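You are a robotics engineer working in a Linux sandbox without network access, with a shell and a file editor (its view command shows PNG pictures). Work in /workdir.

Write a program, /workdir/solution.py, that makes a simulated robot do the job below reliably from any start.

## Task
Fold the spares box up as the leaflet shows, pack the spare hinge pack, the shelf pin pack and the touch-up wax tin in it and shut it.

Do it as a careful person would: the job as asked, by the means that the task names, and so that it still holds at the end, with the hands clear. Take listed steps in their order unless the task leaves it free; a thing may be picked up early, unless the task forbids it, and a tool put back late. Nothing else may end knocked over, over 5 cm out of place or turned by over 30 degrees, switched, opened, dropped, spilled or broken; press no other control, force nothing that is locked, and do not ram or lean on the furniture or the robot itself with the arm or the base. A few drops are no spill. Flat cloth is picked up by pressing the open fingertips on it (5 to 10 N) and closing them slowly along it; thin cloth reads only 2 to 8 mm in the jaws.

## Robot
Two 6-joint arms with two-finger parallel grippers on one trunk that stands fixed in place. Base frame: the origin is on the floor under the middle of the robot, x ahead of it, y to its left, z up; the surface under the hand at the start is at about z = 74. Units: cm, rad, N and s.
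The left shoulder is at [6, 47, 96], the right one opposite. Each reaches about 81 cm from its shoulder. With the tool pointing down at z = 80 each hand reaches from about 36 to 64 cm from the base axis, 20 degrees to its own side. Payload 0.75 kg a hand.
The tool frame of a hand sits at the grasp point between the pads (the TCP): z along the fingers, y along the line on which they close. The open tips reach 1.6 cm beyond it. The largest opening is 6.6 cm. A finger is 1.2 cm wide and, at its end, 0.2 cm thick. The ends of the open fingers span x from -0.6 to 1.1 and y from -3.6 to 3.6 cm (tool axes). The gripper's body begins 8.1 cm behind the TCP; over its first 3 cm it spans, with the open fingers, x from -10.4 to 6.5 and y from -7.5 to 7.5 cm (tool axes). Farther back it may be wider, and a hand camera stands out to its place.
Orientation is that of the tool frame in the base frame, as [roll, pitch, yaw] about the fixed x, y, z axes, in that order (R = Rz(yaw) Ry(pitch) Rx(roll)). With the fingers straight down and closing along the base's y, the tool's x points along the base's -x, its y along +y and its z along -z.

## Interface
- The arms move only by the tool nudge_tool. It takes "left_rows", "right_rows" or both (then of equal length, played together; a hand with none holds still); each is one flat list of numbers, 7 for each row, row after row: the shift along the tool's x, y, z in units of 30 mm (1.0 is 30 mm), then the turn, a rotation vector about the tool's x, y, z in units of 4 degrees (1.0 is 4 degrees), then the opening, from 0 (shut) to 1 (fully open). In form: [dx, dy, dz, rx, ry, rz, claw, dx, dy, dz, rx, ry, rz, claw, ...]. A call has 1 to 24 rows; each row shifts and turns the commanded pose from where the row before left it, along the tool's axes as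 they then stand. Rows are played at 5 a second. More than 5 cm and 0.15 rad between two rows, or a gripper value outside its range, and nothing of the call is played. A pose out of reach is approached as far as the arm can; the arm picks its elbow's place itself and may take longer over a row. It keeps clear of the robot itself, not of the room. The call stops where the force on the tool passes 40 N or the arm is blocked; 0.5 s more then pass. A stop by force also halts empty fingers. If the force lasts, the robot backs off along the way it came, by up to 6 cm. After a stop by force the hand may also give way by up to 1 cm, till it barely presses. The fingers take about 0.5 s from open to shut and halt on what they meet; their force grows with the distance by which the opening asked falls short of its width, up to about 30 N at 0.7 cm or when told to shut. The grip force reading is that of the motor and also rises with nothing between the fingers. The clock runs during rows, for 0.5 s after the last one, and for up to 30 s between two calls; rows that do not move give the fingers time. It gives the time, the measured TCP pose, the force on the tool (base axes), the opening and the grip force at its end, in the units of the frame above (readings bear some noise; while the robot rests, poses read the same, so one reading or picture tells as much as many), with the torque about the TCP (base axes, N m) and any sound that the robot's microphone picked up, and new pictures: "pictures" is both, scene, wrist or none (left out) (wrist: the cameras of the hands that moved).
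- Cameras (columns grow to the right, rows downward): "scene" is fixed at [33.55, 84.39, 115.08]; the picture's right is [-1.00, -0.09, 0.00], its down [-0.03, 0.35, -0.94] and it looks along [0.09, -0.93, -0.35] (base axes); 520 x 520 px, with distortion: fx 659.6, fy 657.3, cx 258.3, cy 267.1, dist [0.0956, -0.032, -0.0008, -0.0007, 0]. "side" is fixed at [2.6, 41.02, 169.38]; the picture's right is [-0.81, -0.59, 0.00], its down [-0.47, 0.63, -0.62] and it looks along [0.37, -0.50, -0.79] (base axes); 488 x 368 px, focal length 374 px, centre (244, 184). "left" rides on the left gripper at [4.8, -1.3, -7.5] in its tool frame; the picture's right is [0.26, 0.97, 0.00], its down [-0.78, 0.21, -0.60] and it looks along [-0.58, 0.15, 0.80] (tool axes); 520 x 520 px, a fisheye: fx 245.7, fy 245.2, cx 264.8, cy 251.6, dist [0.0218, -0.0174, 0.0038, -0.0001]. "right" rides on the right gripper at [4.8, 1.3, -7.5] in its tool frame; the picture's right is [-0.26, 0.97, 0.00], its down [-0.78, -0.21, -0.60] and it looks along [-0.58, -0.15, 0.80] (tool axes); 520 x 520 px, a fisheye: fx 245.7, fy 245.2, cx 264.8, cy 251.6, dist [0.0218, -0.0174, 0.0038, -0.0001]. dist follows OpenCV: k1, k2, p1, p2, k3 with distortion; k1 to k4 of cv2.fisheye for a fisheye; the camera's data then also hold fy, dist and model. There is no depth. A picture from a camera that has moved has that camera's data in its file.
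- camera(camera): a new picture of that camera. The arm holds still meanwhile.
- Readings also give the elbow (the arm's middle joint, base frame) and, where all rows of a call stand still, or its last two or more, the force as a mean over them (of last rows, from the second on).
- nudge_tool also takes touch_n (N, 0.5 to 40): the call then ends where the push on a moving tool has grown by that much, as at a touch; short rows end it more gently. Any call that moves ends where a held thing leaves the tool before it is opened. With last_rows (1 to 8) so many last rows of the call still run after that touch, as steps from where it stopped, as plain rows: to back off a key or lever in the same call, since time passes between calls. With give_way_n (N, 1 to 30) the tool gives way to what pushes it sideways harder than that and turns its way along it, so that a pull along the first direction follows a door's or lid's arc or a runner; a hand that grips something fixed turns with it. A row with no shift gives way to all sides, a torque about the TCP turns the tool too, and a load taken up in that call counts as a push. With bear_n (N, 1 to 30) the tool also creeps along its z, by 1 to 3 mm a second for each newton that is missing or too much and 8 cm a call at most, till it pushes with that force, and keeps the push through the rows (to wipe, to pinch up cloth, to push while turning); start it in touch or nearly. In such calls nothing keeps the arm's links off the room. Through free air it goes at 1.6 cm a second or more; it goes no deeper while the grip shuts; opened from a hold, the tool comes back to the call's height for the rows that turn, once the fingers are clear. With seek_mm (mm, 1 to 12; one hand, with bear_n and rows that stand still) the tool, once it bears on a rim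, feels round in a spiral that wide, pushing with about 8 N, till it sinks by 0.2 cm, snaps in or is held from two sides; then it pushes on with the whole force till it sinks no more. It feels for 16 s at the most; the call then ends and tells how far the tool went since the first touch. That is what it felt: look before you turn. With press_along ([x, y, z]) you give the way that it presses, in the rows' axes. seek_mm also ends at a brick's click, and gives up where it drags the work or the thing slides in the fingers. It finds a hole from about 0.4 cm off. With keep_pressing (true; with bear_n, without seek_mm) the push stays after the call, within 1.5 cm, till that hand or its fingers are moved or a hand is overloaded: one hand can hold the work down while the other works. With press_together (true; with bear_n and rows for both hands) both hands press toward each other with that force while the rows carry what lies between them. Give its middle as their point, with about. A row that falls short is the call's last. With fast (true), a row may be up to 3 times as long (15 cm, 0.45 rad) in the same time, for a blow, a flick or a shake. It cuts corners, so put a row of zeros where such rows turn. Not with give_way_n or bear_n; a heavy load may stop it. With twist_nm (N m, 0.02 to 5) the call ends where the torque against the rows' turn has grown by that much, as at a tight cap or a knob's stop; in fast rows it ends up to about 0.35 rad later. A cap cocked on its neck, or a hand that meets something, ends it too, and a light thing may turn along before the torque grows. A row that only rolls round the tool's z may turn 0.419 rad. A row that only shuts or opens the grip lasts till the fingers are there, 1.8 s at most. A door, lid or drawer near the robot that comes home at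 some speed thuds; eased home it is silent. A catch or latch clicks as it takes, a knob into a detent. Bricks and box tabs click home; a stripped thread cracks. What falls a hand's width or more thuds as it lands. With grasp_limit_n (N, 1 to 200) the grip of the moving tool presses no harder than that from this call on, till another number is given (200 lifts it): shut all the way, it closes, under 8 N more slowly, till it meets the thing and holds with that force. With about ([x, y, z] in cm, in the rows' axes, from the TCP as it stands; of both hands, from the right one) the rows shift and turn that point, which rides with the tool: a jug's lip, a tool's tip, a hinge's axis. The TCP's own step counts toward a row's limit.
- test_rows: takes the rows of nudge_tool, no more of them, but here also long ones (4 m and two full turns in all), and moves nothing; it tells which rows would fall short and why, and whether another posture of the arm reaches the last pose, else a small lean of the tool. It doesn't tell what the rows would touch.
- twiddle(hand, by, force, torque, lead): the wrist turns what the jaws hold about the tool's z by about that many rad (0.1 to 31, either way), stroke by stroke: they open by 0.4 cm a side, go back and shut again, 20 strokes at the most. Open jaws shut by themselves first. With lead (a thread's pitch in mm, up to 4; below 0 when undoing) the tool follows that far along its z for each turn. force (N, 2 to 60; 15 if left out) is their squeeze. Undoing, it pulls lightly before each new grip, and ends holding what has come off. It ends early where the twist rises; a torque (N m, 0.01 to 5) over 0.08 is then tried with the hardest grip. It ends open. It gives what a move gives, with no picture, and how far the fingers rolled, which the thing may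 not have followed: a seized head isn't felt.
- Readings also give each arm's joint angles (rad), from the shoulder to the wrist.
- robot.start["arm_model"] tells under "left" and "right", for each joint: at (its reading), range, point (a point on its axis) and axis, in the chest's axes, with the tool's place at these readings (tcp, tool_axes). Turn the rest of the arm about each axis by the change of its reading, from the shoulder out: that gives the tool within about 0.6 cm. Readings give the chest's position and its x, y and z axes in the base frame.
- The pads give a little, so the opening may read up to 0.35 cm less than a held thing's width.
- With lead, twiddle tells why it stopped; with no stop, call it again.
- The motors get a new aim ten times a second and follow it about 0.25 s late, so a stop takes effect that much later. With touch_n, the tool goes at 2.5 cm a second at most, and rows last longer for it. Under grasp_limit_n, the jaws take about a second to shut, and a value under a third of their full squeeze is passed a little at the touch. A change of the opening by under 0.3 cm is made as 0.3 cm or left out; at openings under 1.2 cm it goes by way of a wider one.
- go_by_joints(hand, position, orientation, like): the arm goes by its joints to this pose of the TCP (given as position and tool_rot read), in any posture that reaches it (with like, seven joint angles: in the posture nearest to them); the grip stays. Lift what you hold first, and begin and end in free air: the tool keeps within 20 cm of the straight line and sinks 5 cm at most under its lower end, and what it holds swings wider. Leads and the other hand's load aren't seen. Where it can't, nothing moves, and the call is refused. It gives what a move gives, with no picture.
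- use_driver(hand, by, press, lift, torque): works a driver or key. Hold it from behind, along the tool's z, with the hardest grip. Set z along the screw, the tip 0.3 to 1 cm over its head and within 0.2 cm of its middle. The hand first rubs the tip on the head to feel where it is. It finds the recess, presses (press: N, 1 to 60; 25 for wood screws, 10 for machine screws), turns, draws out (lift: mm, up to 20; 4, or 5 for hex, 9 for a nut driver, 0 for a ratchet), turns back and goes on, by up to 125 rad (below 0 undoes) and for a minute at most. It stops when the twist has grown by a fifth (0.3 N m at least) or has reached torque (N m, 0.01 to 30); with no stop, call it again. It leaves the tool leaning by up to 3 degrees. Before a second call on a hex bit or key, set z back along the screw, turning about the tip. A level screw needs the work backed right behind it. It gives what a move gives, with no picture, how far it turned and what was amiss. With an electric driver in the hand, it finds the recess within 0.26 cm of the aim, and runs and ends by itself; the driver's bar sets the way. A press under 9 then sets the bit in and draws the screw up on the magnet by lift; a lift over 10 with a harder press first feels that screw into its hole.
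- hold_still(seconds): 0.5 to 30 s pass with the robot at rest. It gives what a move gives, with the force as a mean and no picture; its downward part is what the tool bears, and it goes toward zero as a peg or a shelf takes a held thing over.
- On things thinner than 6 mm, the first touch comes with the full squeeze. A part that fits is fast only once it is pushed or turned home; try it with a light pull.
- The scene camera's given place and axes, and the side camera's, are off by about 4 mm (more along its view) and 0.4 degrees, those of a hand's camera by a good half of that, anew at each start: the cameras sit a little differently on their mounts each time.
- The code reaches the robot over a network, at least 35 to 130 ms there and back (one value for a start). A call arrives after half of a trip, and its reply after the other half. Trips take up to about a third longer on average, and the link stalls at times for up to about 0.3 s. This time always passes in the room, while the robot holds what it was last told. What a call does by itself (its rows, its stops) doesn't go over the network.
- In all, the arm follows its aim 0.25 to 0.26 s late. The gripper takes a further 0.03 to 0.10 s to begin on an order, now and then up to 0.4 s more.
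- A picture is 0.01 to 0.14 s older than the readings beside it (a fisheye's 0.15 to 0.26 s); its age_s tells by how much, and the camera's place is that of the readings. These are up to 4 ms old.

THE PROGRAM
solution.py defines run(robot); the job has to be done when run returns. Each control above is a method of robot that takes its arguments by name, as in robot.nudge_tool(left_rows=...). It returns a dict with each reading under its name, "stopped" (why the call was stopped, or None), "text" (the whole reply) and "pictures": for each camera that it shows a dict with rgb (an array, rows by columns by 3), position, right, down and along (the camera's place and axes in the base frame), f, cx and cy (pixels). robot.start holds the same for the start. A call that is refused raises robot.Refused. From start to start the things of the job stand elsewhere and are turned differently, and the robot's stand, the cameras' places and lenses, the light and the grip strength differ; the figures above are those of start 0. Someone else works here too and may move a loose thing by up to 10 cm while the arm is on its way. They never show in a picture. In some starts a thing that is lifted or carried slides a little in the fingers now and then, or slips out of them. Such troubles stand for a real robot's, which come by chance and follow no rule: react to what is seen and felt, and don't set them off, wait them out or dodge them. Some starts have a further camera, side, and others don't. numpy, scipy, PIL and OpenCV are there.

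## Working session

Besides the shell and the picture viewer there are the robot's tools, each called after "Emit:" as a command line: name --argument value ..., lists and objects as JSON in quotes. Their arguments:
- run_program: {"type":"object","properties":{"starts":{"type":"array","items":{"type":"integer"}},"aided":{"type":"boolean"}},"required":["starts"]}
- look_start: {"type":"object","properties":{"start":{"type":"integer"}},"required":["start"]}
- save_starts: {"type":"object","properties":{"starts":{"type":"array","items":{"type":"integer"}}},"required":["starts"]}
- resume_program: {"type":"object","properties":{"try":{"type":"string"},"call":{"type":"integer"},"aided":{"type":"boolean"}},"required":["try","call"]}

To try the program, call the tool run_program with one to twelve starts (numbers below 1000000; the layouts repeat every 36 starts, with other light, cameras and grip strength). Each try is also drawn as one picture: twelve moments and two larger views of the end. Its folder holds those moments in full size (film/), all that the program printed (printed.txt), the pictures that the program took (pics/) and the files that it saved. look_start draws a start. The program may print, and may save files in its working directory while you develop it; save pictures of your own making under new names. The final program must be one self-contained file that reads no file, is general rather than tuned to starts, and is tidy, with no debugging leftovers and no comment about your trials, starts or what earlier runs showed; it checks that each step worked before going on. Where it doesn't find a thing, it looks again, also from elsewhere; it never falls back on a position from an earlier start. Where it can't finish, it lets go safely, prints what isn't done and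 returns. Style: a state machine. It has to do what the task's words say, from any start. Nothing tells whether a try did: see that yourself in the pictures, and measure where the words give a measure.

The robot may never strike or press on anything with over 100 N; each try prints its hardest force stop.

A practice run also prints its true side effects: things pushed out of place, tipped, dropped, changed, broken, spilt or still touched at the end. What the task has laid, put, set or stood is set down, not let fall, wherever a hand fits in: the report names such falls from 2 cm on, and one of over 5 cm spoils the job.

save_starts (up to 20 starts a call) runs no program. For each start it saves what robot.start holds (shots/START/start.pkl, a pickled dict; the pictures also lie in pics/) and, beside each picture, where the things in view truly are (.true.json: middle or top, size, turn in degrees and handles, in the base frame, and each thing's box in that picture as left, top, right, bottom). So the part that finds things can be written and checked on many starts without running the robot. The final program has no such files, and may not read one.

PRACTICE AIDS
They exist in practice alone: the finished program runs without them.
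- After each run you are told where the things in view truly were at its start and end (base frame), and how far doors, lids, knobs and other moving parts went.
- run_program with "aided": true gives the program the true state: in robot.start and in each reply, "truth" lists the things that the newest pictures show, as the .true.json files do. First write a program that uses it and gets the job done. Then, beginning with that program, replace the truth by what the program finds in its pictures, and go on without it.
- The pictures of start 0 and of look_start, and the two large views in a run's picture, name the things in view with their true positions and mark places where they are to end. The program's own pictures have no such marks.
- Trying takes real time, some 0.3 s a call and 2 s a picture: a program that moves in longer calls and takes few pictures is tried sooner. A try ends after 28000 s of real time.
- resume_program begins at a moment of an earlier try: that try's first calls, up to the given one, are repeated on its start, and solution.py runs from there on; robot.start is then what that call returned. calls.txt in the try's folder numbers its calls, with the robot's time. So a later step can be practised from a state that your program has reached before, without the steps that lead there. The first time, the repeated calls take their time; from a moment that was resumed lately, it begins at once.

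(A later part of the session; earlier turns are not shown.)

```bash
cd /workdir; cat src/c_sight.py; cat /tmp/ev.py /tmp/geo.py /tmp/ds.py dev/show.py
```

```text
# ---------------------------------------------------------------------------------- seeing

def finger(w):
    """Corners of a finger at an opening, in tool axes from the point between the tips."""
    return np.array([(x, w / 2 + y, -up) for up, wide, thick in
                     ((0, .7, .2), (1.6, 1.4, 1), (3.6, 2.2, 1.8), (5.6, 2.9, 2.4), (7.4, 2.9, 2.4))
                     for x in (-wide, wide) for y in (0, thick)])


class View:
    """A picture from a hand's fisheye."""

    def __init__(self, arm, picture, tones=None):
        self.arm, self.joints = arm, arm.angles
        self.focus = np.array([picture["f"], picture["fy"]])
        self.centre = np.array([picture["cx"], picture["cy"]])
        self.dist = np.array(picture["dist"], float)
        tip, tool = arm.forward(self.joints)[:2]
        self.seat = tool.T @ (picture["position"] - tip)
        self.mount = tool.T @ np.column_stack([picture[k] for k in ("right", "down", "along")])
        self.locate(arm.offset, np.zeros(6))
        rgb = cv2.GaussianBlur(picture["rgb"].astype(np.float32), (0, 0), .7)
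        rows, columns = np.indices(rgb.shape[:2])
        hidden = (np.hypot(columns - self.centre[0], rows - self.centre[1]) > 290).astype(np.uint8)
        hidden[440:] = 1
        for side in (1, -1):
            corners = self.project(self.tip + (finger(arm.width) * (1, side, 1)) @ self.tool.T)
            cv2.fillConvexPoly(hidden, cv2.convexHull(corners.astype(np.int32)), 1)
        self.tones = tones or self.find_tones(rgb[hidden == 0])
        white, wood = self.tones
        self.colour = rgb / white
        least, most = self.colour.min(2), self.colour.max(2)
        self.card = (least - wood * most) / (1 - wood)      # 1 on lit card, 0 on wood and cut edges
        black = cv2.morphologyEx((most < .24).astype(np.uint8), cv2.MORPH_OPEN, np.ones((7, 7)))
        self.blind = cv2.dilate(hidden | black, np.ones((7, 7)))

    @staticmethod
    def find_tones(pixels):
        """The colour of lit card, and the share of blue in the wood."""
        blue = pixels.min(1)
        white = np.median(pixels[blue > np.percentile(blue, 95)], axis=0)
        pixels = pixels / white
        pixels = pixels[pixels.max(1) > .3]
        shares = pixels.min(1) / pixels.max(1)
        return white, np.median(shares[shares < .78])

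    def locate(self, offset, slip):
        """Sets the camera's place from the joints' offsets and its own slip on the hand."""
        self.tip, self.tool, self.pivots, self.hinges = self.arm.forward(self.joints + offset)
        self.eye = self.tip + self.tool @ (self.seat + slip[:3])
        self.R = self.tool @ turn(slip[3:]) @ self.mount

    def project(self, points):
        local = (points - self.eye) @ self.R
        radius = np.hypot(local[..., :1], local[..., 1:2]) + 1e-9
        angle = np.arctan2(radius, local[..., 2:])
        bent = angle * np.polyval([*self.dist[::-1], 1], angle ** 2)
        return local[..., :2] / radius * bent * self.focus + self.centre

    def on_plane(self, pixels, height):
        """The points of a level plane that these pixels show."""
        flat = (pixels - self.centre) / self.focus
        bent = np.linalg.norm(flat, axis=-1, keepdims=True) + 1e-9
        angle = bent
        for _ in range(4):
            angle = bent / np.polyval([*self.dist[::-1], 1], angle ** 2)
        rays = np.concatenate([flat / bent * np.sin(angle), np.cos(angle)], -1) @ self.R.T
        return self.eye + rays * (height - self.eye[2]) / np.minimum(rays[..., 2:], -1e-3)

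    @staticmethod
    def read(image, pixels, outside=0., order=1):
        return map_coordinates(image, [pixels[..., 1], pixels[..., 0]], order=order, cval=outside)

    def sees(self, pixels):
        return self.read(self.blind, pixels, 1, 0) == 0


Edges = namedtuple("Edges", "panel cut points pixels normals pull")


def visible_edges(view, box, among=slice(None)):
    """The edge points of the box at which this view should show card giving way to brown."""
    points, outs, normals = (part[among] for part in box.rim())
    panel, cut = SHAPE.panel[among], SHAPE.cut[among]
    distance = np.linalg.norm(view.eye - points, axis=1, keepdims=True)
    toward = (view.eye - points) / distance
    facing = (normals * toward).sum(1, keepdims=True)
    across = np.cross(np.cross(outs, normals), toward)
    across /= np.linalg.norm(across, axis=1, keepdims=True)
    across *= np.sign((across * outs).sum(1, keepdims=True))
    face = np.sign(facing) * normals
    points = points + CARD / 2 * np.where(cut[:, None], face, across)
    band = -CARD * (face * across).sum(1) * view.focus[0] / distance[:, 0]     # its width in pixels
    own = np.arange(len(NAMES))[:, None] == panel
    inside = np.where(own, -np.inf, box.hits(view.eye, points - .2 * across)).max(0)
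    beyond = np.where(own, -np.inf, box.hits(view.eye, points + .25 * across)).max(0)
    pixels = view.project(points)
    keep = (view.sees(pixels) & (inside < .2) & (beyond < .2) & (np.abs(facing[:, 0]) > .12)
            & (np.isinf(beyond) | cut & (band > 1.3)))
    points, pixels, across = points[keep], pixels[keep], across[keep]
    slopes = np.stack([view.project(points + .01 * way) - pixels for way in (X, Y, Z)], 2) * 100
    along = np.einsum("nij,nj->ni", slopes, np.cross(outs, normals)[keep])
    ways = along[:, ::-1] * (1, -1) / np.linalg.norm(along, axis=1, keepdims=True)
    pull = np.einsum("ni,nij->nj", ways, slopes)
    sign = np.sign((pull * across).sum(1, keepdims=True))
    return Edges(panel[keep], cut[keep], points, pixels, ways * sign, pull * sign)


def match_edges(view, edges, reach):
    """How far out (pixels) the picture has each edge, and how clearly (0 to 1)."""
    steps = np.arange(-reach - 2, reach + 2.1, .5)
    pixels = edges.pixels[:, None] + steps[:, None] * edges.normals[:, None]
    values = view.read(view.card, pixels)
    inner, outer = np.maximum(values[:, :-6], values[:, 1:-5]), values[:, 5:-1]
    steps = steps[3:-3]
    clear = np.clip((inner - outer) / np.maximum(inner, .3) * 1.7, 0, 1) * (inner > .12)
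    clear *= view.sees(pixels[:, 3:-3])
    drop = values[:, 1:-5] - values[:, 5:-1]
    peaks = (drop[:, 1:-1] >= drop[:, :-2]) & (drop[:, 1:-1] > drop[:, 2:])
    best = (peaks * (clear * np.exp(-.5 * (steps / reach) ** 2))[:, 1:-1]).argmax(1) + 1
    rows = np.arange(len(best))
    before, top, after = (drop[rows, best + k] for k in (-1, 0, 1))
    fine = .25 * (before - after) / np.minimum(before - 2 * top + after, -1e-6)
    return steps[best] + np.clip(fine, -.5, .5), clear[rows, best] * peaks[rows, best - 1]


PLACE, ANGLES, JITTER = slice(24, 27), slice(27, 41), slice(41, 47)


class Tracker:
    """A Kalman filter on the arms' joint offsets, their cameras' seats and the box's state."""

    def __init__(self, arms):
        self.arms = list(arms)
        self.flip = 1
        self.mean = np.zeros(47)
        hand = [.012, .015, .02, .045, .05, .05] + [.15] * 3 + [.004] * 3
        self.spread = np.diag(np.square(hand * 2 + [9, 9, 30] + [.2] * 14 + [0] * 6))

    @property
    def box(self):
        return Box(self.mean[PLACE], self.mean[ANGLES], self.flip)

    def hand(self, arm):
        first = 12 * self.arms.index(arm)
        return slice(first, first + 6), slice(first + 6, first + 12)

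    def forget(self, where, doubt):
        index = np.arange(len(self.mean))[where]
        self.spread[index] = self.spread[:, index] = 0
        self.spread[index, index] = np.square(doubt)

    def expect(self, name, angle, doubt):
        """Notes that a crease has been worked, and about where it should have come to rest."""
        index = ANGLES.start + CREASES.index(name)
        self.mean[index] = angle
        self.forget([index], doubt)

    def doubt(self, name):
        index = ANGLES.start + CREASES.index(name)
        return np.sqrt(self.spread[index, index])

    def adopt(self, mean, spread):
        self.mean, self.spread = mean, spread
        for arm in self.arms:
            arm.offset = mean[self.hand(arm)[0]].copy()

    def touch(self, arm, height):
        """Learns from the fingertips being at a known height."""
        tip, _, pivots, hinges = arm.forward(arm.angles + arm.offset)
        slope = np.zeros(len(self.mean))
        slope[self.hand(arm)[0]] = np.cross(hinges, tip - pivots)[:, 2]
        gain = self.spread @ slope / (slope @ self.spread @ slope + .04 ** 2)
        self.adopt(self.mean + gain * (height - tip[2]), self.spread - np.outer(gain, slope @ self.spread))

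    def stage(self, view, state):
        """Puts the camera where this state has it, and gives the state's box."""
        joints, slip = self.hand(view.arm)
        view.locate(state[joints], state[slip] + state[JITTER])
        return Box(state[PLACE], state[ANGLES], self.flip)

    def slopes(self, view, box, edges):
        """How many pixels each edge point moves out for each unit of the state."""
        def about(pivots, hinges):
            return np.einsum("nj,nkj->nk", edges.pull, np.cross(hinges, edges.points[:, None] - pivots))

        joints, slip = self.hand(view.arm)
        result = np.zeros((len(edges.points), len(self.mean)))
        result[:, joints] = -about(view.pivots, view.hinges)
        result[:, slip] = result[:, JITTER] = -np.hstack([edges.pull @ view.tool, about(view.eye, view.tool.T)])
        result[:, PLACE] = np.hstack([edges.pull[:, :2], np.radians(about(box.origin, Z))])
        pivots = np.einsum("kij,kj->ki", box.turns, [p.crease for p in PANELS.values()]) + box.shifts
        outs = np.einsum("kij,kj->ki", box.turns, [p.out for p in PANELS.values()])
        swings = about(pivots, np.cross(outs, box.turns[:, :, 2])) * MOVES[:, edges.panel].T
        result[:, ANGLES] = np.radians(swings[:, 1:])
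        return result

    def refine(self, view, state, reaches, trusted):
        """Fits the state to the edges of the trusted panels."""
        prior = np.linalg.inv(self.spread)
        for reach in reaches:
            box = self.stage(view, state)
            edges = visible_edges(view, box, trusted[SHAPE.panel])
            found, clear = match_edges(view, edges, reach)
            slopes, step = self.slopes(view, box, edges), np.zeros(len(state))
            for scale in np.maximum(reach / np.arange(1.5, 5), .9):
                miss = (found - slopes @ step) / scale
                weights = clear ** 2 * np.where(edges.cut, .3, .1) / (scale * (1 + miss ** 2)) ** 2
                sureness = prior + slopes.T @ (weights[:, None] * slopes)
                step = np.linalg.solve(sureness, slopes.T @ (weights * found) - prior @ (state - self.mean))
            state = state + step
        return state, np.linalg.inv(sureness)

    def agreement(self, view, state, among=slice(None), reach=2.):
        """For each edge that should be seen: its panel, and how well the picture bears it out."""
        edges = visible_edges(view, self.stage(view, state), among)
        found, clear = match_edges(view, edges, reach)
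        return edges.panel, clear * np.exp(-.5 * (found / reach) ** 2)

    def scan(self, view, state, name, trusted):
        """Tries one crease at all its likely angles."""
        index, doubt = ANGLES.start + CREASES.index(name), self.doubt(name)
        angles = self.mean[index] + np.arange(-2.5 * doubt, 2.5 * doubt, 1.2 if name == "lid" else 2.5)
        scores = []
        for angle in angles:
            state[index] = angle
            fit = self.agreement(view, state, trusted[SHAPE.panel], 2.5)[1]
            scores.append((fit - .35).sum() - ((angle - self.mean[index]) / doubt) ** 2)
        state[index] = angles[np.argmax(scores)]

    def search(self, view, state, reach, twist):
        """The place within `reach` cm and `twist` degrees at which the box's outline fits best."""
        box = self.stage(view, state)
        points, outs, _ = box.rim()
        around = (points + 1.6 * outs)[SHAPE.cut][::3]
        around = around[np.isinf(box.hits(view.eye, around).max(0))]
        points = np.vstack([box.folded(SHAPE.faces[::3]), around]) - box.origin
        signs = np.where(np.arange(len(points)) < len(points) - len(around), 1, -1.5)
        image = cv2.GaussianBlur((np.clip(view.card * 5 - 1.5, -1, 1)) * (1 - view.blind), (0, 0), 2)
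        steps = np.arange(-reach, reach + .1, 1.)
        places = box.origin + np.array([(x, y, 0) for x in steps for y in steps])
        best = -np.inf, None
        for yaw in np.arange(-twist, twist + .1, 4.):
            pixels = view.project(places[:, None] + points @ spin(Z, yaw).T)
            scores = view.read(image, pixels, order=0) @ signs
            if scores.max() > best[0]:
                best = scores.max(), [*places[scores.argmax(), :2], box.place[2] + yaw]
        return best

    def fit(self, view, state, reaches):
        trusted = np.array([all(k == "base" or self.doubt(k) < 6 for k in lineage(name)) for name in NAMES])
        state, spread = self.refine(view, state, reaches, trusted)
        for k, name in enumerate(NAMES):
            if not trusted[k]:
                trusted[k] = True
                if self.doubt(name) >= 6:
                    self.scan(view, state, name, trusted)
                    state, spread = self.refine(view, state, (3,), trusted)
        state, spread = self.refine(view, state, (4, 3, 2.5), trusted)
        panels, fits = self.agreement(view, state)
        return fits.sum() / (len(fits) + 8), state, spread, panels, fits

    def see(self, view):
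        """Takes in a picture. Gives the panels that it shows clearly, none if the box isn't found."""
        self.mean[JITTER] = 0
        self.forget(JITTER, [.04] * 3 + [.0015] * 3)
        result = self.fit(view, self.mean.copy(), (14, 9, 6, 4))
        for reach, twist in ((4, 12), (13, 40)):
            if result[0] < .62:
                state = self.mean.copy()
                state[PLACE] = self.search(view, state, reach, twist)[1]
                result = max(result, self.fit(view, state, (20, 14, 9, 6, 4)), key=lambda r: r[0])
        self.quality, state, spread, panels, fits = result
        if self.quality < .45:
            return set()
        self.adopt(state, spread)
        self.stage(view, state)
        return {name for k, name in enumerate(NAMES)
                if fits[panels == k].sum() > max(3, .5 * (panels == k).sum())}
import sys,time;sys.path[:0]=['/workdir/dev','/workdir/tools']
from show import *
from cam import load
from mont import mont
import truth
D=[d for d in pickle.load(open('/workdir/v/D.pkl','rb')) if 'start35' in d['f']]
st=truth.start(35);arms={n:Arm(n,st) for n in('left','right')};T=Tracker(arms.values());tones={};show=list(map(int,sys.argv[2:]));ims=[];rng=np.random.default_rng(0)
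last=np.zeros(14);E=[]
for k,d in enumerate(D[:int(sys.argv[1])]):
    pic=load(d['f']);arm=arms['left' if 'left' in d['f'] else 'right'];arm.read(d['r'])
    v=View(arm,pic,tones.get(arm.name));tones[arm.name]=v.tones
    tr=np.array([d['T'].get(TRUE[n],{'now':0})['now'] for n in CREASES]);b=d['T']['spares box'];pl=np.array([*b['centre'][:2],b['yaw']])
    for n,a,l in zip(CREASES,tr,last):
        if abs(a-l)>3 or T.doubt(n)>=6:T.expect(n,a+rng.normal()*10,15)
        else:i=27+CREASES.index(n);T.spread[i,i]+=.5**2
    last=tr
    if k==0 or np.abs(pl-lp).max()>.05 or k>8:T.mean[PLACE]=pl+rng.normal(size=3)*[.5,.5,1.5];T.forget(PLACE,[4,4,12])
    lp=pl;t=time.time();seen=T.see(v);t=time.time()-t
    e=T.mean[ANGLES]-tr
    print(k,d['f'][14:17],arm.name[0],'%.2f %.1fs'%(T.quality,t),np.round(T.mean[PLACE]-pl,1),*[f"{''.join(w[0] for w in n.split())}:{tr[i]:.0f}{e[i]:+.0f}{'' if n in seen else '?'}" for i,n in enumerate(CREASES) if abs(e[i])>3 and n in seen])
    if k in show:ims.append(overlay(v,T.box,pic['rgb'],1))
print(T.mean[:24].reshape(2,12)*([1000]*6+[1]*3+[1000]*3))
if ims:mont(ims,'/workdir/v/m.png',3,None,labels=list(map(str,show)))
import sys,time;sys.path[:0]=['/workdir/dev','/workdir/tools']
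from show import *
import base
from cam import load
import truth,collections
R=collections.defaultdict(list);J=[]
for start in(35,32):
  D=[d for d in pickle.load(open('/workdir/v/D.pkl','rb')) if f'start{start}' in d['f']]
  st=truth.start(start);arms={n:Arm(n,st) for n in('left','right')};T=Tracker(arms.values());tones={}
  for k,d in enumerate(D):
    pic=load(d['f']);arm=arms['left' if 'left' in d['f'] else 'right'];arm.read(d['r'])
    v=View(arm,pic,tones.get(arm.name));tones[arm.name]=v.tones
    tr=np.array([d['T'].get(TRUE[n],{'now':0})['now'] for n in CREASES]);b=d['T']['spares box'];pl=np.array([*b['centre'][:2],b['yaw']])
    for n,a in zip(CREASES,tr):T.expect(n,a,.15)
    T.mean[PLACE]=pl;T.forget(PLACE,[.05,.05,.4]);seen=T.see(v)
    if T.quality<.7 or b['tilt']:print('low',k,d['f'][14:17],round(T.quality,2),end='; ');continue
    J.append((d['f'][14:17],arm.name[0],np.degrees(arm.angles).round(),T.mean[JITTER]*[1,1,1,57,57,57],T.mean[PLACE]-pl))
    box=T.stage(v,T.mean)
    for pk in range(15):
        idx=np.nonzero(SHAPE.panel==pk)[0];keys=np.round(np.c_[np.abs(SHAPE.outs[idx,0]),SHAPE.outs[idx,1],SHAPE.cut[idx],(SHAPE.points[idx]*SHAPE.outs[idx]).sum(1)],2)
        for key in np.unique(keys,axis=0):
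            ii=idx[(keys==key).all(1)];e=visible_edges(v,box,ii)
            if len(e.points)<2:continue
            f,c=match_edges(v,e,4.);out=box.turns[pk]@SHAPE.outs[ii[0]];g=e.pull@out
            a=box.angles.get(NAMES[pk],0)
            for x,y,z in zip(f,c,g):
                if y>.6 and z>7:R[(NAMES[pk].replace('near ','').replace('far ',''),*key)].append(x/z)
  print(start,T.mean[:24].reshape(2,12)*([1000]*6+[1]*3+[1000]*3))
for k,r in sorted(R.items()):
    if len(r)>25 and abs(np.median(r))>.035:print(k[0],*k[1:],len(r),'%.2f %.2f'%(np.median(r),np.std(r)))
print('jit',np.std([j[3] for j in J],axis=0),np.std([j[4] for j in J],axis=0))
for j in J:
    if np.abs(j[3][:3]).max()>.13 or np.abs(j[3][3:]).max()>.3:print(*j)
import sys;sys.path[:0]=['/workdir/dev','/workdir/tools']
import glob,pickle,re,os,json
D=[]
for d in sorted(glob.glob('/workdir/runs/*')):
    if not os.path.exists(d+'/log.pkl'):continue
    try:L=pickle.load(open(d+'/log.pkl','rb'))
    except Exception as e:continue
    pics=sorted(p for p in glob.glob(d+'/pics/*.png') if not os.path.basename(p).startswith('000'))
    cams=[i for i,e in enumerate(L) if e['kind']=='camera' and 'T' in e]
    if not pics or len(cams)<len(pics):print(d[-11:],len(pics),len(cams));continue
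    for p,i in zip(pics,cams[-len(pics):]):
        r=[e for e in L[:i] if e['kind']!='camera'][-1]['r']
        D.append(dict(f=p,i=i+1,r=r,T=L[i]['T'],state=L[i]['state']))
print(len(D));pickle.dump(D,open('/workdir/v/D.pkl','wb'))
import collections;print(collections.Counter(d['f'][14:25] for d in D));print(list(L[cams[-1]]['r']))
from base import *
from PIL import Image,ImageDraw
def overlay(view,box,rgb,k=1.5,feat=False):
    im=np.array(rgb) if not feat else np.dstack([np.clip(view.card*200,0,255).astype(np.uint8)]*3)
    im[view.blind>0]=im[view.blind>0]//2+np.array([0,0,60],np.uint8)
    im=Image.fromarray(im).resize((int(520*k),)*2,Image.LANCZOS);d=ImageDraw.Draw(im)
    e=visible_edges(view,box);f,c=match_edges(view,e,2.)
    for p,a,b in zip(e.pixels,f,c):
        x,y=(p+.5)*k-.5;d.ellipse([x-1,y-1,x+1,y+1],fill=(0,255,0) if b>.5 and abs(a)<1.5 else (255,0,0))
    return im.crop((0,0,int(520*k),int(440*k)))
TRUE={n:n.replace('near','left').replace('far','right').replace('wing','lid wing').replace('flap','lid flap') for n in CREASES}
```

```bash
cd /workdir; cat dev/base.py dev/job1.py dev/dry.py solution.py tools/lg.py tools/mont.py tools/truth.py
```

```text
"dev hooks: loads src/*.py into one namespace, adds truth, logging and resume"
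import sys,glob,pickle,copy,os
sys.path[:0]=['/workdir/tools','/workdir/dev']
for _f in sorted(glob.glob('/workdir/src/[a-z]_*.py')): exec(compile(open(_f).read(),_f,'exec'))
np.set_printoptions(precision=2,suppress=True,linewidth=200)
SHORT={'left side':'ls','right side':'rs','left front ear':'lfe','right front ear':'rfe','left back ear':'lbe','right back ear':'rbe','front wall':'fw','wall top':'top','inner wall':'in','back wall':'bw','lid':'lid','lid flap':'flap','left lid wing':'lw','right lid wing':'rw'}
class Spy:
    "stands in for the robot: logs every call with the state after it"
    def __init__(s,robot):
        s.robot=robot;s.start=robot.start;s.Refused=robot.Refused;s.log=[];s.T={};s.job=None;s.note(robot.start);s.time=robot.start['time_s']
    def note(s,r):
        s.fresh=set()
        for t in r.get('truth') or []: n=t['name'].replace('spares box ','');s.T[n]=t;s.fresh.add(n)
    def snap(s):
        if s.log and s.job is not None and 'state' not in s.log[-1]:
            j=s.job;rb=j.rig.robot;j.rig.robot=None;hd=j.rig.heard;j.rig.heard=''
            s.log[-1]['state']=pickle.dumps(j.__dict__);j.rig.robot=rb;j.rig.heard=hd;s.log[-1]['T']=dict(s.T)
    def __getattr__(s,name):
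        f=getattr(s.robot,name)
        def call(**kw):
            s.snap();r=f(**kw);s.note(r);s.time=r.get('time_s',s.time)
            s.log.append(dict(kind=name,time=s.time,r={k:v for k,v in r.items() if k not in('pictures','truth')}));return r
        return call
    def save(s): s.snap();pickle.dump(s.log,open('log.pkl','wb'))
    def angles(s): return ' '.join(f"{v}={s.T[n]['now']:.0f}{'' if n in s.fresh else '?'}" for n,v in SHORT.items() if n in s.T and abs(s.T[n]['now'])>1.5)
    def say(s,*a):
        t=s.T['spares box'];print(f'#{len(s.log)}',*a,s.angles(),'|',t['centre'][0],t['centre'][1],int(t['yaw']),t['tilt'] or '')
def logof(run): return pickle.load(open(glob.glob(f'/workdir/runs/{run}*/log.pkl')[0],'rb'))
def resume(spy,cls,run,call):
    L=logof(run);i=call-1
    j=cls.__new__(cls);j.__dict__.update(pickle.loads(L[i]['state']));j.rig.robot=spy;spy.log=L[:i+1];T=spy.T;spy.T=dict(L[i]['T']);spy.T.update(T)
    if abs(L[i]['time']-spy.start['time_s'])>.35:print('RESUME MISMATCH',spy.start['time_s'],L[i]['time'])
    return j
from base import *
import vis0
CARD=.28
class Box:
    def __init__(s): s.origin=np.array([37,-4,74.]);s.yaw=0.;s.flip=1;s.angle={}
    @property
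    def R(s): return spin(Z,s.yaw)*[1,s.flip,1]
    def at(s,u,v,z=0): return s.origin+s.R@[u,v,z]
    def way(s,u,v,z=0): return s.R@[u,v,z]
class Crease:
    "a hinge line on the table, seen end-on"
    def __init__(s,box,uv,out,camera,length):
        s.origin=box.at(*uv);s.out=box.way(*out);s.camera=box.way(*camera);s.length=length
    def dir(s,a): return s.out*cos(a)+Z*sin(a)
    def at(s,x,z): return s.origin+s.out*x+Z*z
    def mid(s,p,roll,w): return Pose(p,axes(-s.dir(roll+90),s.camera),w)
    def inner(s,p,roll,w,ask=None): return s.mid(p+s.dir(roll)*w/2,roll,w if ask is None else ask)
    def outer(s,p,roll,w): return s.mid(p-s.dir(roll)*w/2,roll,w)
class Job:
    def __init__(s,robot):
        s.rig=Rig(robot);s.box=Box();s.front=s.rig.arms['right'];s.back=s.rig.arms['left']
    @property
    def spy(s): return s.rig.robot
    def truth(s):
        T=s.spy.T;b=s.box;c=np.array(T['spares box']['centre'][:2]);b.origin=np.r_[c,74];y=T['spares box']['yaw'];ys=[]
        for n,sg in(('front wall',-1),('back wall',1),('lid',1),('inner wall',-1),('lid flap',1)):
            if n in s.spy.fresh:
                d=sg*(np.array(T[n]['centre'][:2])-c)
                if d@[-sin(y),cos(y)]>6: ys.append((np.degrees(np.arctan2(-d[0],d[1])),d@d))
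        b.yaw=np.average([a for a,w in ys]+[y],weights=[w for a,w in ys]+[100])
        for n in SHORT:
            if n in T:b.angle[n]=T[n]['now']
    def look(s,arm,note=''):
        r=s.spy.camera(camera=arm.name);s.truth();s.spy.say(note);return r['pictures'][arm.name]
    def hand(s,u,v,z,camera,lean=0,w=OPEN):
        "fingers down, leaning away from the camera's side by lean"
        c=unit(s.box.way(*camera));return Pose(s.box.at(u,v,z),axes(-Z*cos(lean)-c*sin(lean),c),w)
    def joints(s,arm,pose):
        r=s.spy.go_by_joints(hand=arm.name,position=[float(x) for x in pose.p-TIP*pose.R[:,2]],orientation=[float(x) for x in Rotation.from_matrix(pose.R).as_euler('xyz')])
        s.rig.take(r);arm.command=pose;arm.aim=arm.pose._replace(w=pose.w)
    def park(s,arm):
        sg=np.sign(arm.shoulder[1]);s.rig.swing(arm,Pose(np.array([33,sg*26,92.]),axes(-Z,np.array([-.5,sg*.87,0])),OPEN))
    def calibrate(s):
        from bot2 import ori
        s.truth()
        for a in(s.front,s.back): s.joints(a,Pose(np.array([30,np.sign(a.shoulder[1])*40,98.]),axes(-Z,-X),OPEN))
        for a in(s.front,s.back):
            sg=np.sign(a.shoulder[1]);A=[];B=[];W=np.array([1,1,1,20,20,20])
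            for p,R in (([34,sg*14,84],ori(-sg*60,10,0)),([42,sg*6,82],ori(-sg*70,30,sg*50)),([30,sg*6,82],ori(-sg*60,10,-sg*40)),([36,-sg*2,81],ori(-sg*90,35,0))):
                s.rig.swing(a,Pose(np.array(p,float),R,OPEN),rest=4);cam=s.spy.camera(camera=a.name)['pictures'][a.name];x,n,m=vis0.fit(cam,s.box.at(0,0,.28),s.box.R)
                p=a.reported.p;e=np.r_[cam['position']+x[:3]+turn(x[3:])@(p-cam['position'])-p,x[3:]]
                t,_,P,H=a.forward(a.angles)
                if n>.6*m:A.append(np.r_[np.cross(H,t-P).T,H.T]*W[:,None]);B.append(e*W)
            A=np.vstack(A);B=np.hstack(B);a.offset=np.linalg.lstsq(A,B)[0];print(a.name,a.offset*1000,(B-A@a.offset).std(),len(B)//6)
            a.aim=a.pose._replace(w=OPEN);s.park(a)
    def pinch(s,arm,c,rest,top):
        rig=s.rig;edge=c.length*cos(rest)+CARD/2*sin(rest);w=min(OPEN,edge+1.3)
        rig.go(arm,c.outer(c.at(edge+.8,arm.aim.p[2]-74),-6,w),c.outer(c.at(edge+.8,1),-6,w),step=1.5,rest=0)
        rig.play({arm:glide(arm.aim,[c.outer(c.at(edge+.8,.05),-6,w)],.4)+glide(c.outer(c.at(edge+.8,.05),-6,w),[c.outer(c.at(edge-.2,0),-6,w)],.2)})
        pivot=c.at(edge-.2-w,.15);arm.load=-20*Z
        rig.play({arm:[c.inner(pivot,-3,w)]*4+[c.inner(pivot,a,w-.3*min(k,2),w-.35*k) for k,a in((1,-2.2),(1,-2.2),(2,-1.4),(2,-1.4),(3,-.6),(3,.5),(4,2))]},rest=0,grasp_limit_n=11)
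        w=arm.width;pivot=arm.aim.p-c.dir(2)*w/2;print('pinch',w,arm.squeeze,end=' ')
        rig.play({arm:[c.inner(pivot,a,w,0) for a in span(2,top,4)]},rest=0);print(arm.width,arm.squeeze,s.spy.angles())
        rig.play({arm:[c.inner(pivot,a,w,0) for a in span(top,max(top-33,8),6)]},rest=0)
        arm.load=0*Z;rig.play({arm:[arm.aim]*2+[arm.aim._replace(w=min(OPEN,w+.7))]*2+[arm.aim._replace(p=arm.aim.p+Z*k*.5,w=OPEN) for k in(1,2,3)]},rest=0)
        rig.go(arm,c.mid(c.at(1.5,8),0,OPEN),step=1.5,rest=3)
    def overfold(s,arm,c,rest,top):
        rig=s.rig;edge=c.length*cos(rest)+CARD/2*sin(rest);w=min(OPEN,edge+1.6)
        rig.go(arm,c.inner(c.at(-.8,7),0,w),c.inner(c.at(-.8,1),0,w),step=1.5,rest=0)
        rig.go(arm,c.inner(c.at(-.8,.2),0,w),step=.4,rest=0);arm.load=-12*Z
        rig.play({arm:[arm.aim]*3+[c.inner(c.at(-.2-.6*x/w,.2),0,x) for x in span(w,0,.35)]},rest=2,grasp_limit_n=30);print('shut',arm.width,arm.squeeze,s.spy.angles())
        hinge=arm.aim.p
        rig.play({arm:[c.mid(hinge,a,0) for a in span(0,top-90,4)]},rest=2);print('over',arm.width,arm.squeeze,s.spy.angles())
        rig.play({arm:[c.mid(hinge,a,0) for a in span(top-90,0,6)]},rest=0)
        arm.load=0*Z;rig.play({arm:[arm.aim]*2+[arm.aim._replace(p=hinge+Z*.4,w=x) for x in(.5,1.5,2.5,2.5)]},rest=0)
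        rig.go(arm,c.mid(c.at(0,8),0,4),step=1.5,rest=3)
    def flange(s,arm,name,args,top=127):
        c=Crease(s.box,*args);s.rig.swing(arm,c.mid(c.at(1.5,8),0,OPEN),rest=3)
        for k in range(8):
            s.look(arm);c=Crease(s.box,*args);a=s.box.angle[name]
            if a>48:break
            s.pinch(arm,c,a,35 if a<3 else 55)
        s.overfold(arm,c,a,top);s.look(arm)
    def drag(s,arm,x,y,yaw=0,v=-2):
        rig=s.rig;cam=(0,-1 if arm is s.front else 1)
        rig.swing(arm,s.hand(0,v,8,cam),rest=2);s.look(arm)
        rig.go(arm,s.hand(0,v,1,cam),rest=0);rig.go(arm,s.hand(0,v,.2,cam),step=.4,rest=0);rig.bear(arm,-15*Z)
        s.box.origin=np.array([x,y,74.]);s.box.yaw=yaw
        rig.go(arm,s.hand(0,v,.2,cam),step=.6,angle=2);rig.bear(arm,0*Z);rig.go(arm,s.hand(0,v,8,cam),step=1,rest=2);s.look(arm,'dragged')
"dry run of solution.job from a logged moment with a robot that tracks perfectly: python3 dev/dry.py RUN call"
import sys;sys.path[:0]=['/workdir','/workdir/dev']
import solution,base,pickle,glob,numpy as np
class Fake:
    Refused=RuntimeError
    def __init__(s,e): s.start=dict(e['r']);s.r=dict(e['r']);s.n=0;s.rows=0
    def reply(s):
        r=dict(s.r,stopped=None,text='',pictures={'left':None,'right':None,'scene':None});return r
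    def nudge_tool(s,**k):
        s.n+=1
        for h in('left','right'):
            if h+'_rows' in k:
                R=np.reshape(k[h+'_rows'],(-1,7));s.rows+=len(R)
                if (np.linalg.norm(R[:,:3],axis=1)*3>5).any() or (np.linalg.norm(R[:,3:6],axis=1)*4>8.59).any(): print('ROW TOO LONG',h,s.n,np.linalg.norm(R[:,3:6],axis=1).max()*4)
        return s.reply()
    def __getattr__(s,n): return lambda **k:s.reply()
L=base.logof(solution.FROM[0]);e=[e for e in L[:solution.FROM[1]] if e['kind']!='camera'][-1]
base.Arm.pose=property(lambda a:a.aim);base.Spy.save=lambda s:None;base.Spy.snap=lambda s:None
solution.Job.truth=lambda s:None
f=Fake(e);solution.run(f);print('\ncalls',f.n,'rows',f.rows)
import sys; sys.path.insert(0,'/workdir/dev')
from job2 import *
FROM='051',585
def run(robot):
    spy=Spy(robot);j=spy.job=resume(spy,Job,*FROM) if robot.start['time_s']>0 else Job(spy)
    try: job(j)
    except Fault as e: print('FAULT',e)
    finally: spy.save()
def job(s):
    F,B=s.front,s.back
    s.shut5(B,F)
import sys;sys.path[:0]=['/workdir/dev']
from job2 import *
def lg(run,h,i0=0,i1=999):
    L=pickle.load(open(glob.glob(f'/workdir/runs/{run}*/log.pkl')[0],'rb'))
    for i,e in enumerate(L):
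        if not i0<=i+1<=i1 or e['kind']=='camera':continue
        s=pickle.loads(e['state']);a=s['rig'].arms[h];r=e['r'];t=e['T']['spares box'];o=np.r_[t['centre'][:2],74];Rb=spin(Z,t['yaw'])
        p=a.pose
        print(i+1,r['time_s'],'aim',Rb.T@(a.aim.p-o),'err',Rb.T@(p.p-a.aim.p),np.round(np.degrees(np.linalg.norm(turn_of(p.R@a.aim.R.T))),1),p.w,a.squeeze,r[h+'_force'],' '.join(f"{v}={e['T'][n]['now']:.0f}" for n,v in SHORT.items() if n in e['T'] and abs(e['T'][n]['now'])>1.5),r['stopped'] or '',*[v[:80] for k,v in r.items() if 'reach' in k or 'sound' in k or 'hear' in k])
if __name__=='__main__': lg(sys.argv[1],sys.argv[2],int(sys.argv[3]),int(sys.argv[4]))
import sys
from PIL import Image, ImageDraw
def mont(files,out,cols=3,size=None,labels=None):
    ims=[Image.open(f).convert('RGB') if isinstance(f,str) else f for f in files]
    if size: ims=[i.resize((size,int(size*i.height/i.width)),Image.LANCZOS) for i in ims]
    w=max(i.width for i in ims);h=max(i.height for i in ims)
    rows=(len(ims)+cols-1)//cols
    M=Image.new('RGB',(w*cols,h*rows))
    for k,i in enumerate(ims):
        i=i.copy()
        l=labels[k] if labels else (files[k] if isinstance(files[k],str) else '')
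        ImageDraw.Draw(i).text((2,2),l[-45:],fill=(255,255,0))
        M.paste(i,((k%cols)*w,(k//cols)*h))
    M.save(out)
if __name__=='__main__':
    mont(sys.argv[4:],sys.argv[1],int(sys.argv[2]),int(sys.argv[3]) or None)
import json,glob,pickle,numpy as np
def truth(s):
    T={}
    for f in sorted(glob.glob(f'/workdir/shots/{s}/pics/*.true.json')):
        for t in json.load(open(f))['things']: T[t['name']]=t
    return T
def start(s): return pickle.load(open(f'/workdir/shots/{s}/start.pkl','rb'))
def boxpose(T):
    c=np.array(T['spares box']['centre'][:2]); y=np.radians(T['spares box']['yaw'])
    for n in ('spares box lid flap','spares box lid'):
        if n in T:
            d=np.array(T[n]['centre'][:2])-c; y=np.arctan2(-d[0],d[1]); break
    return c,y
```

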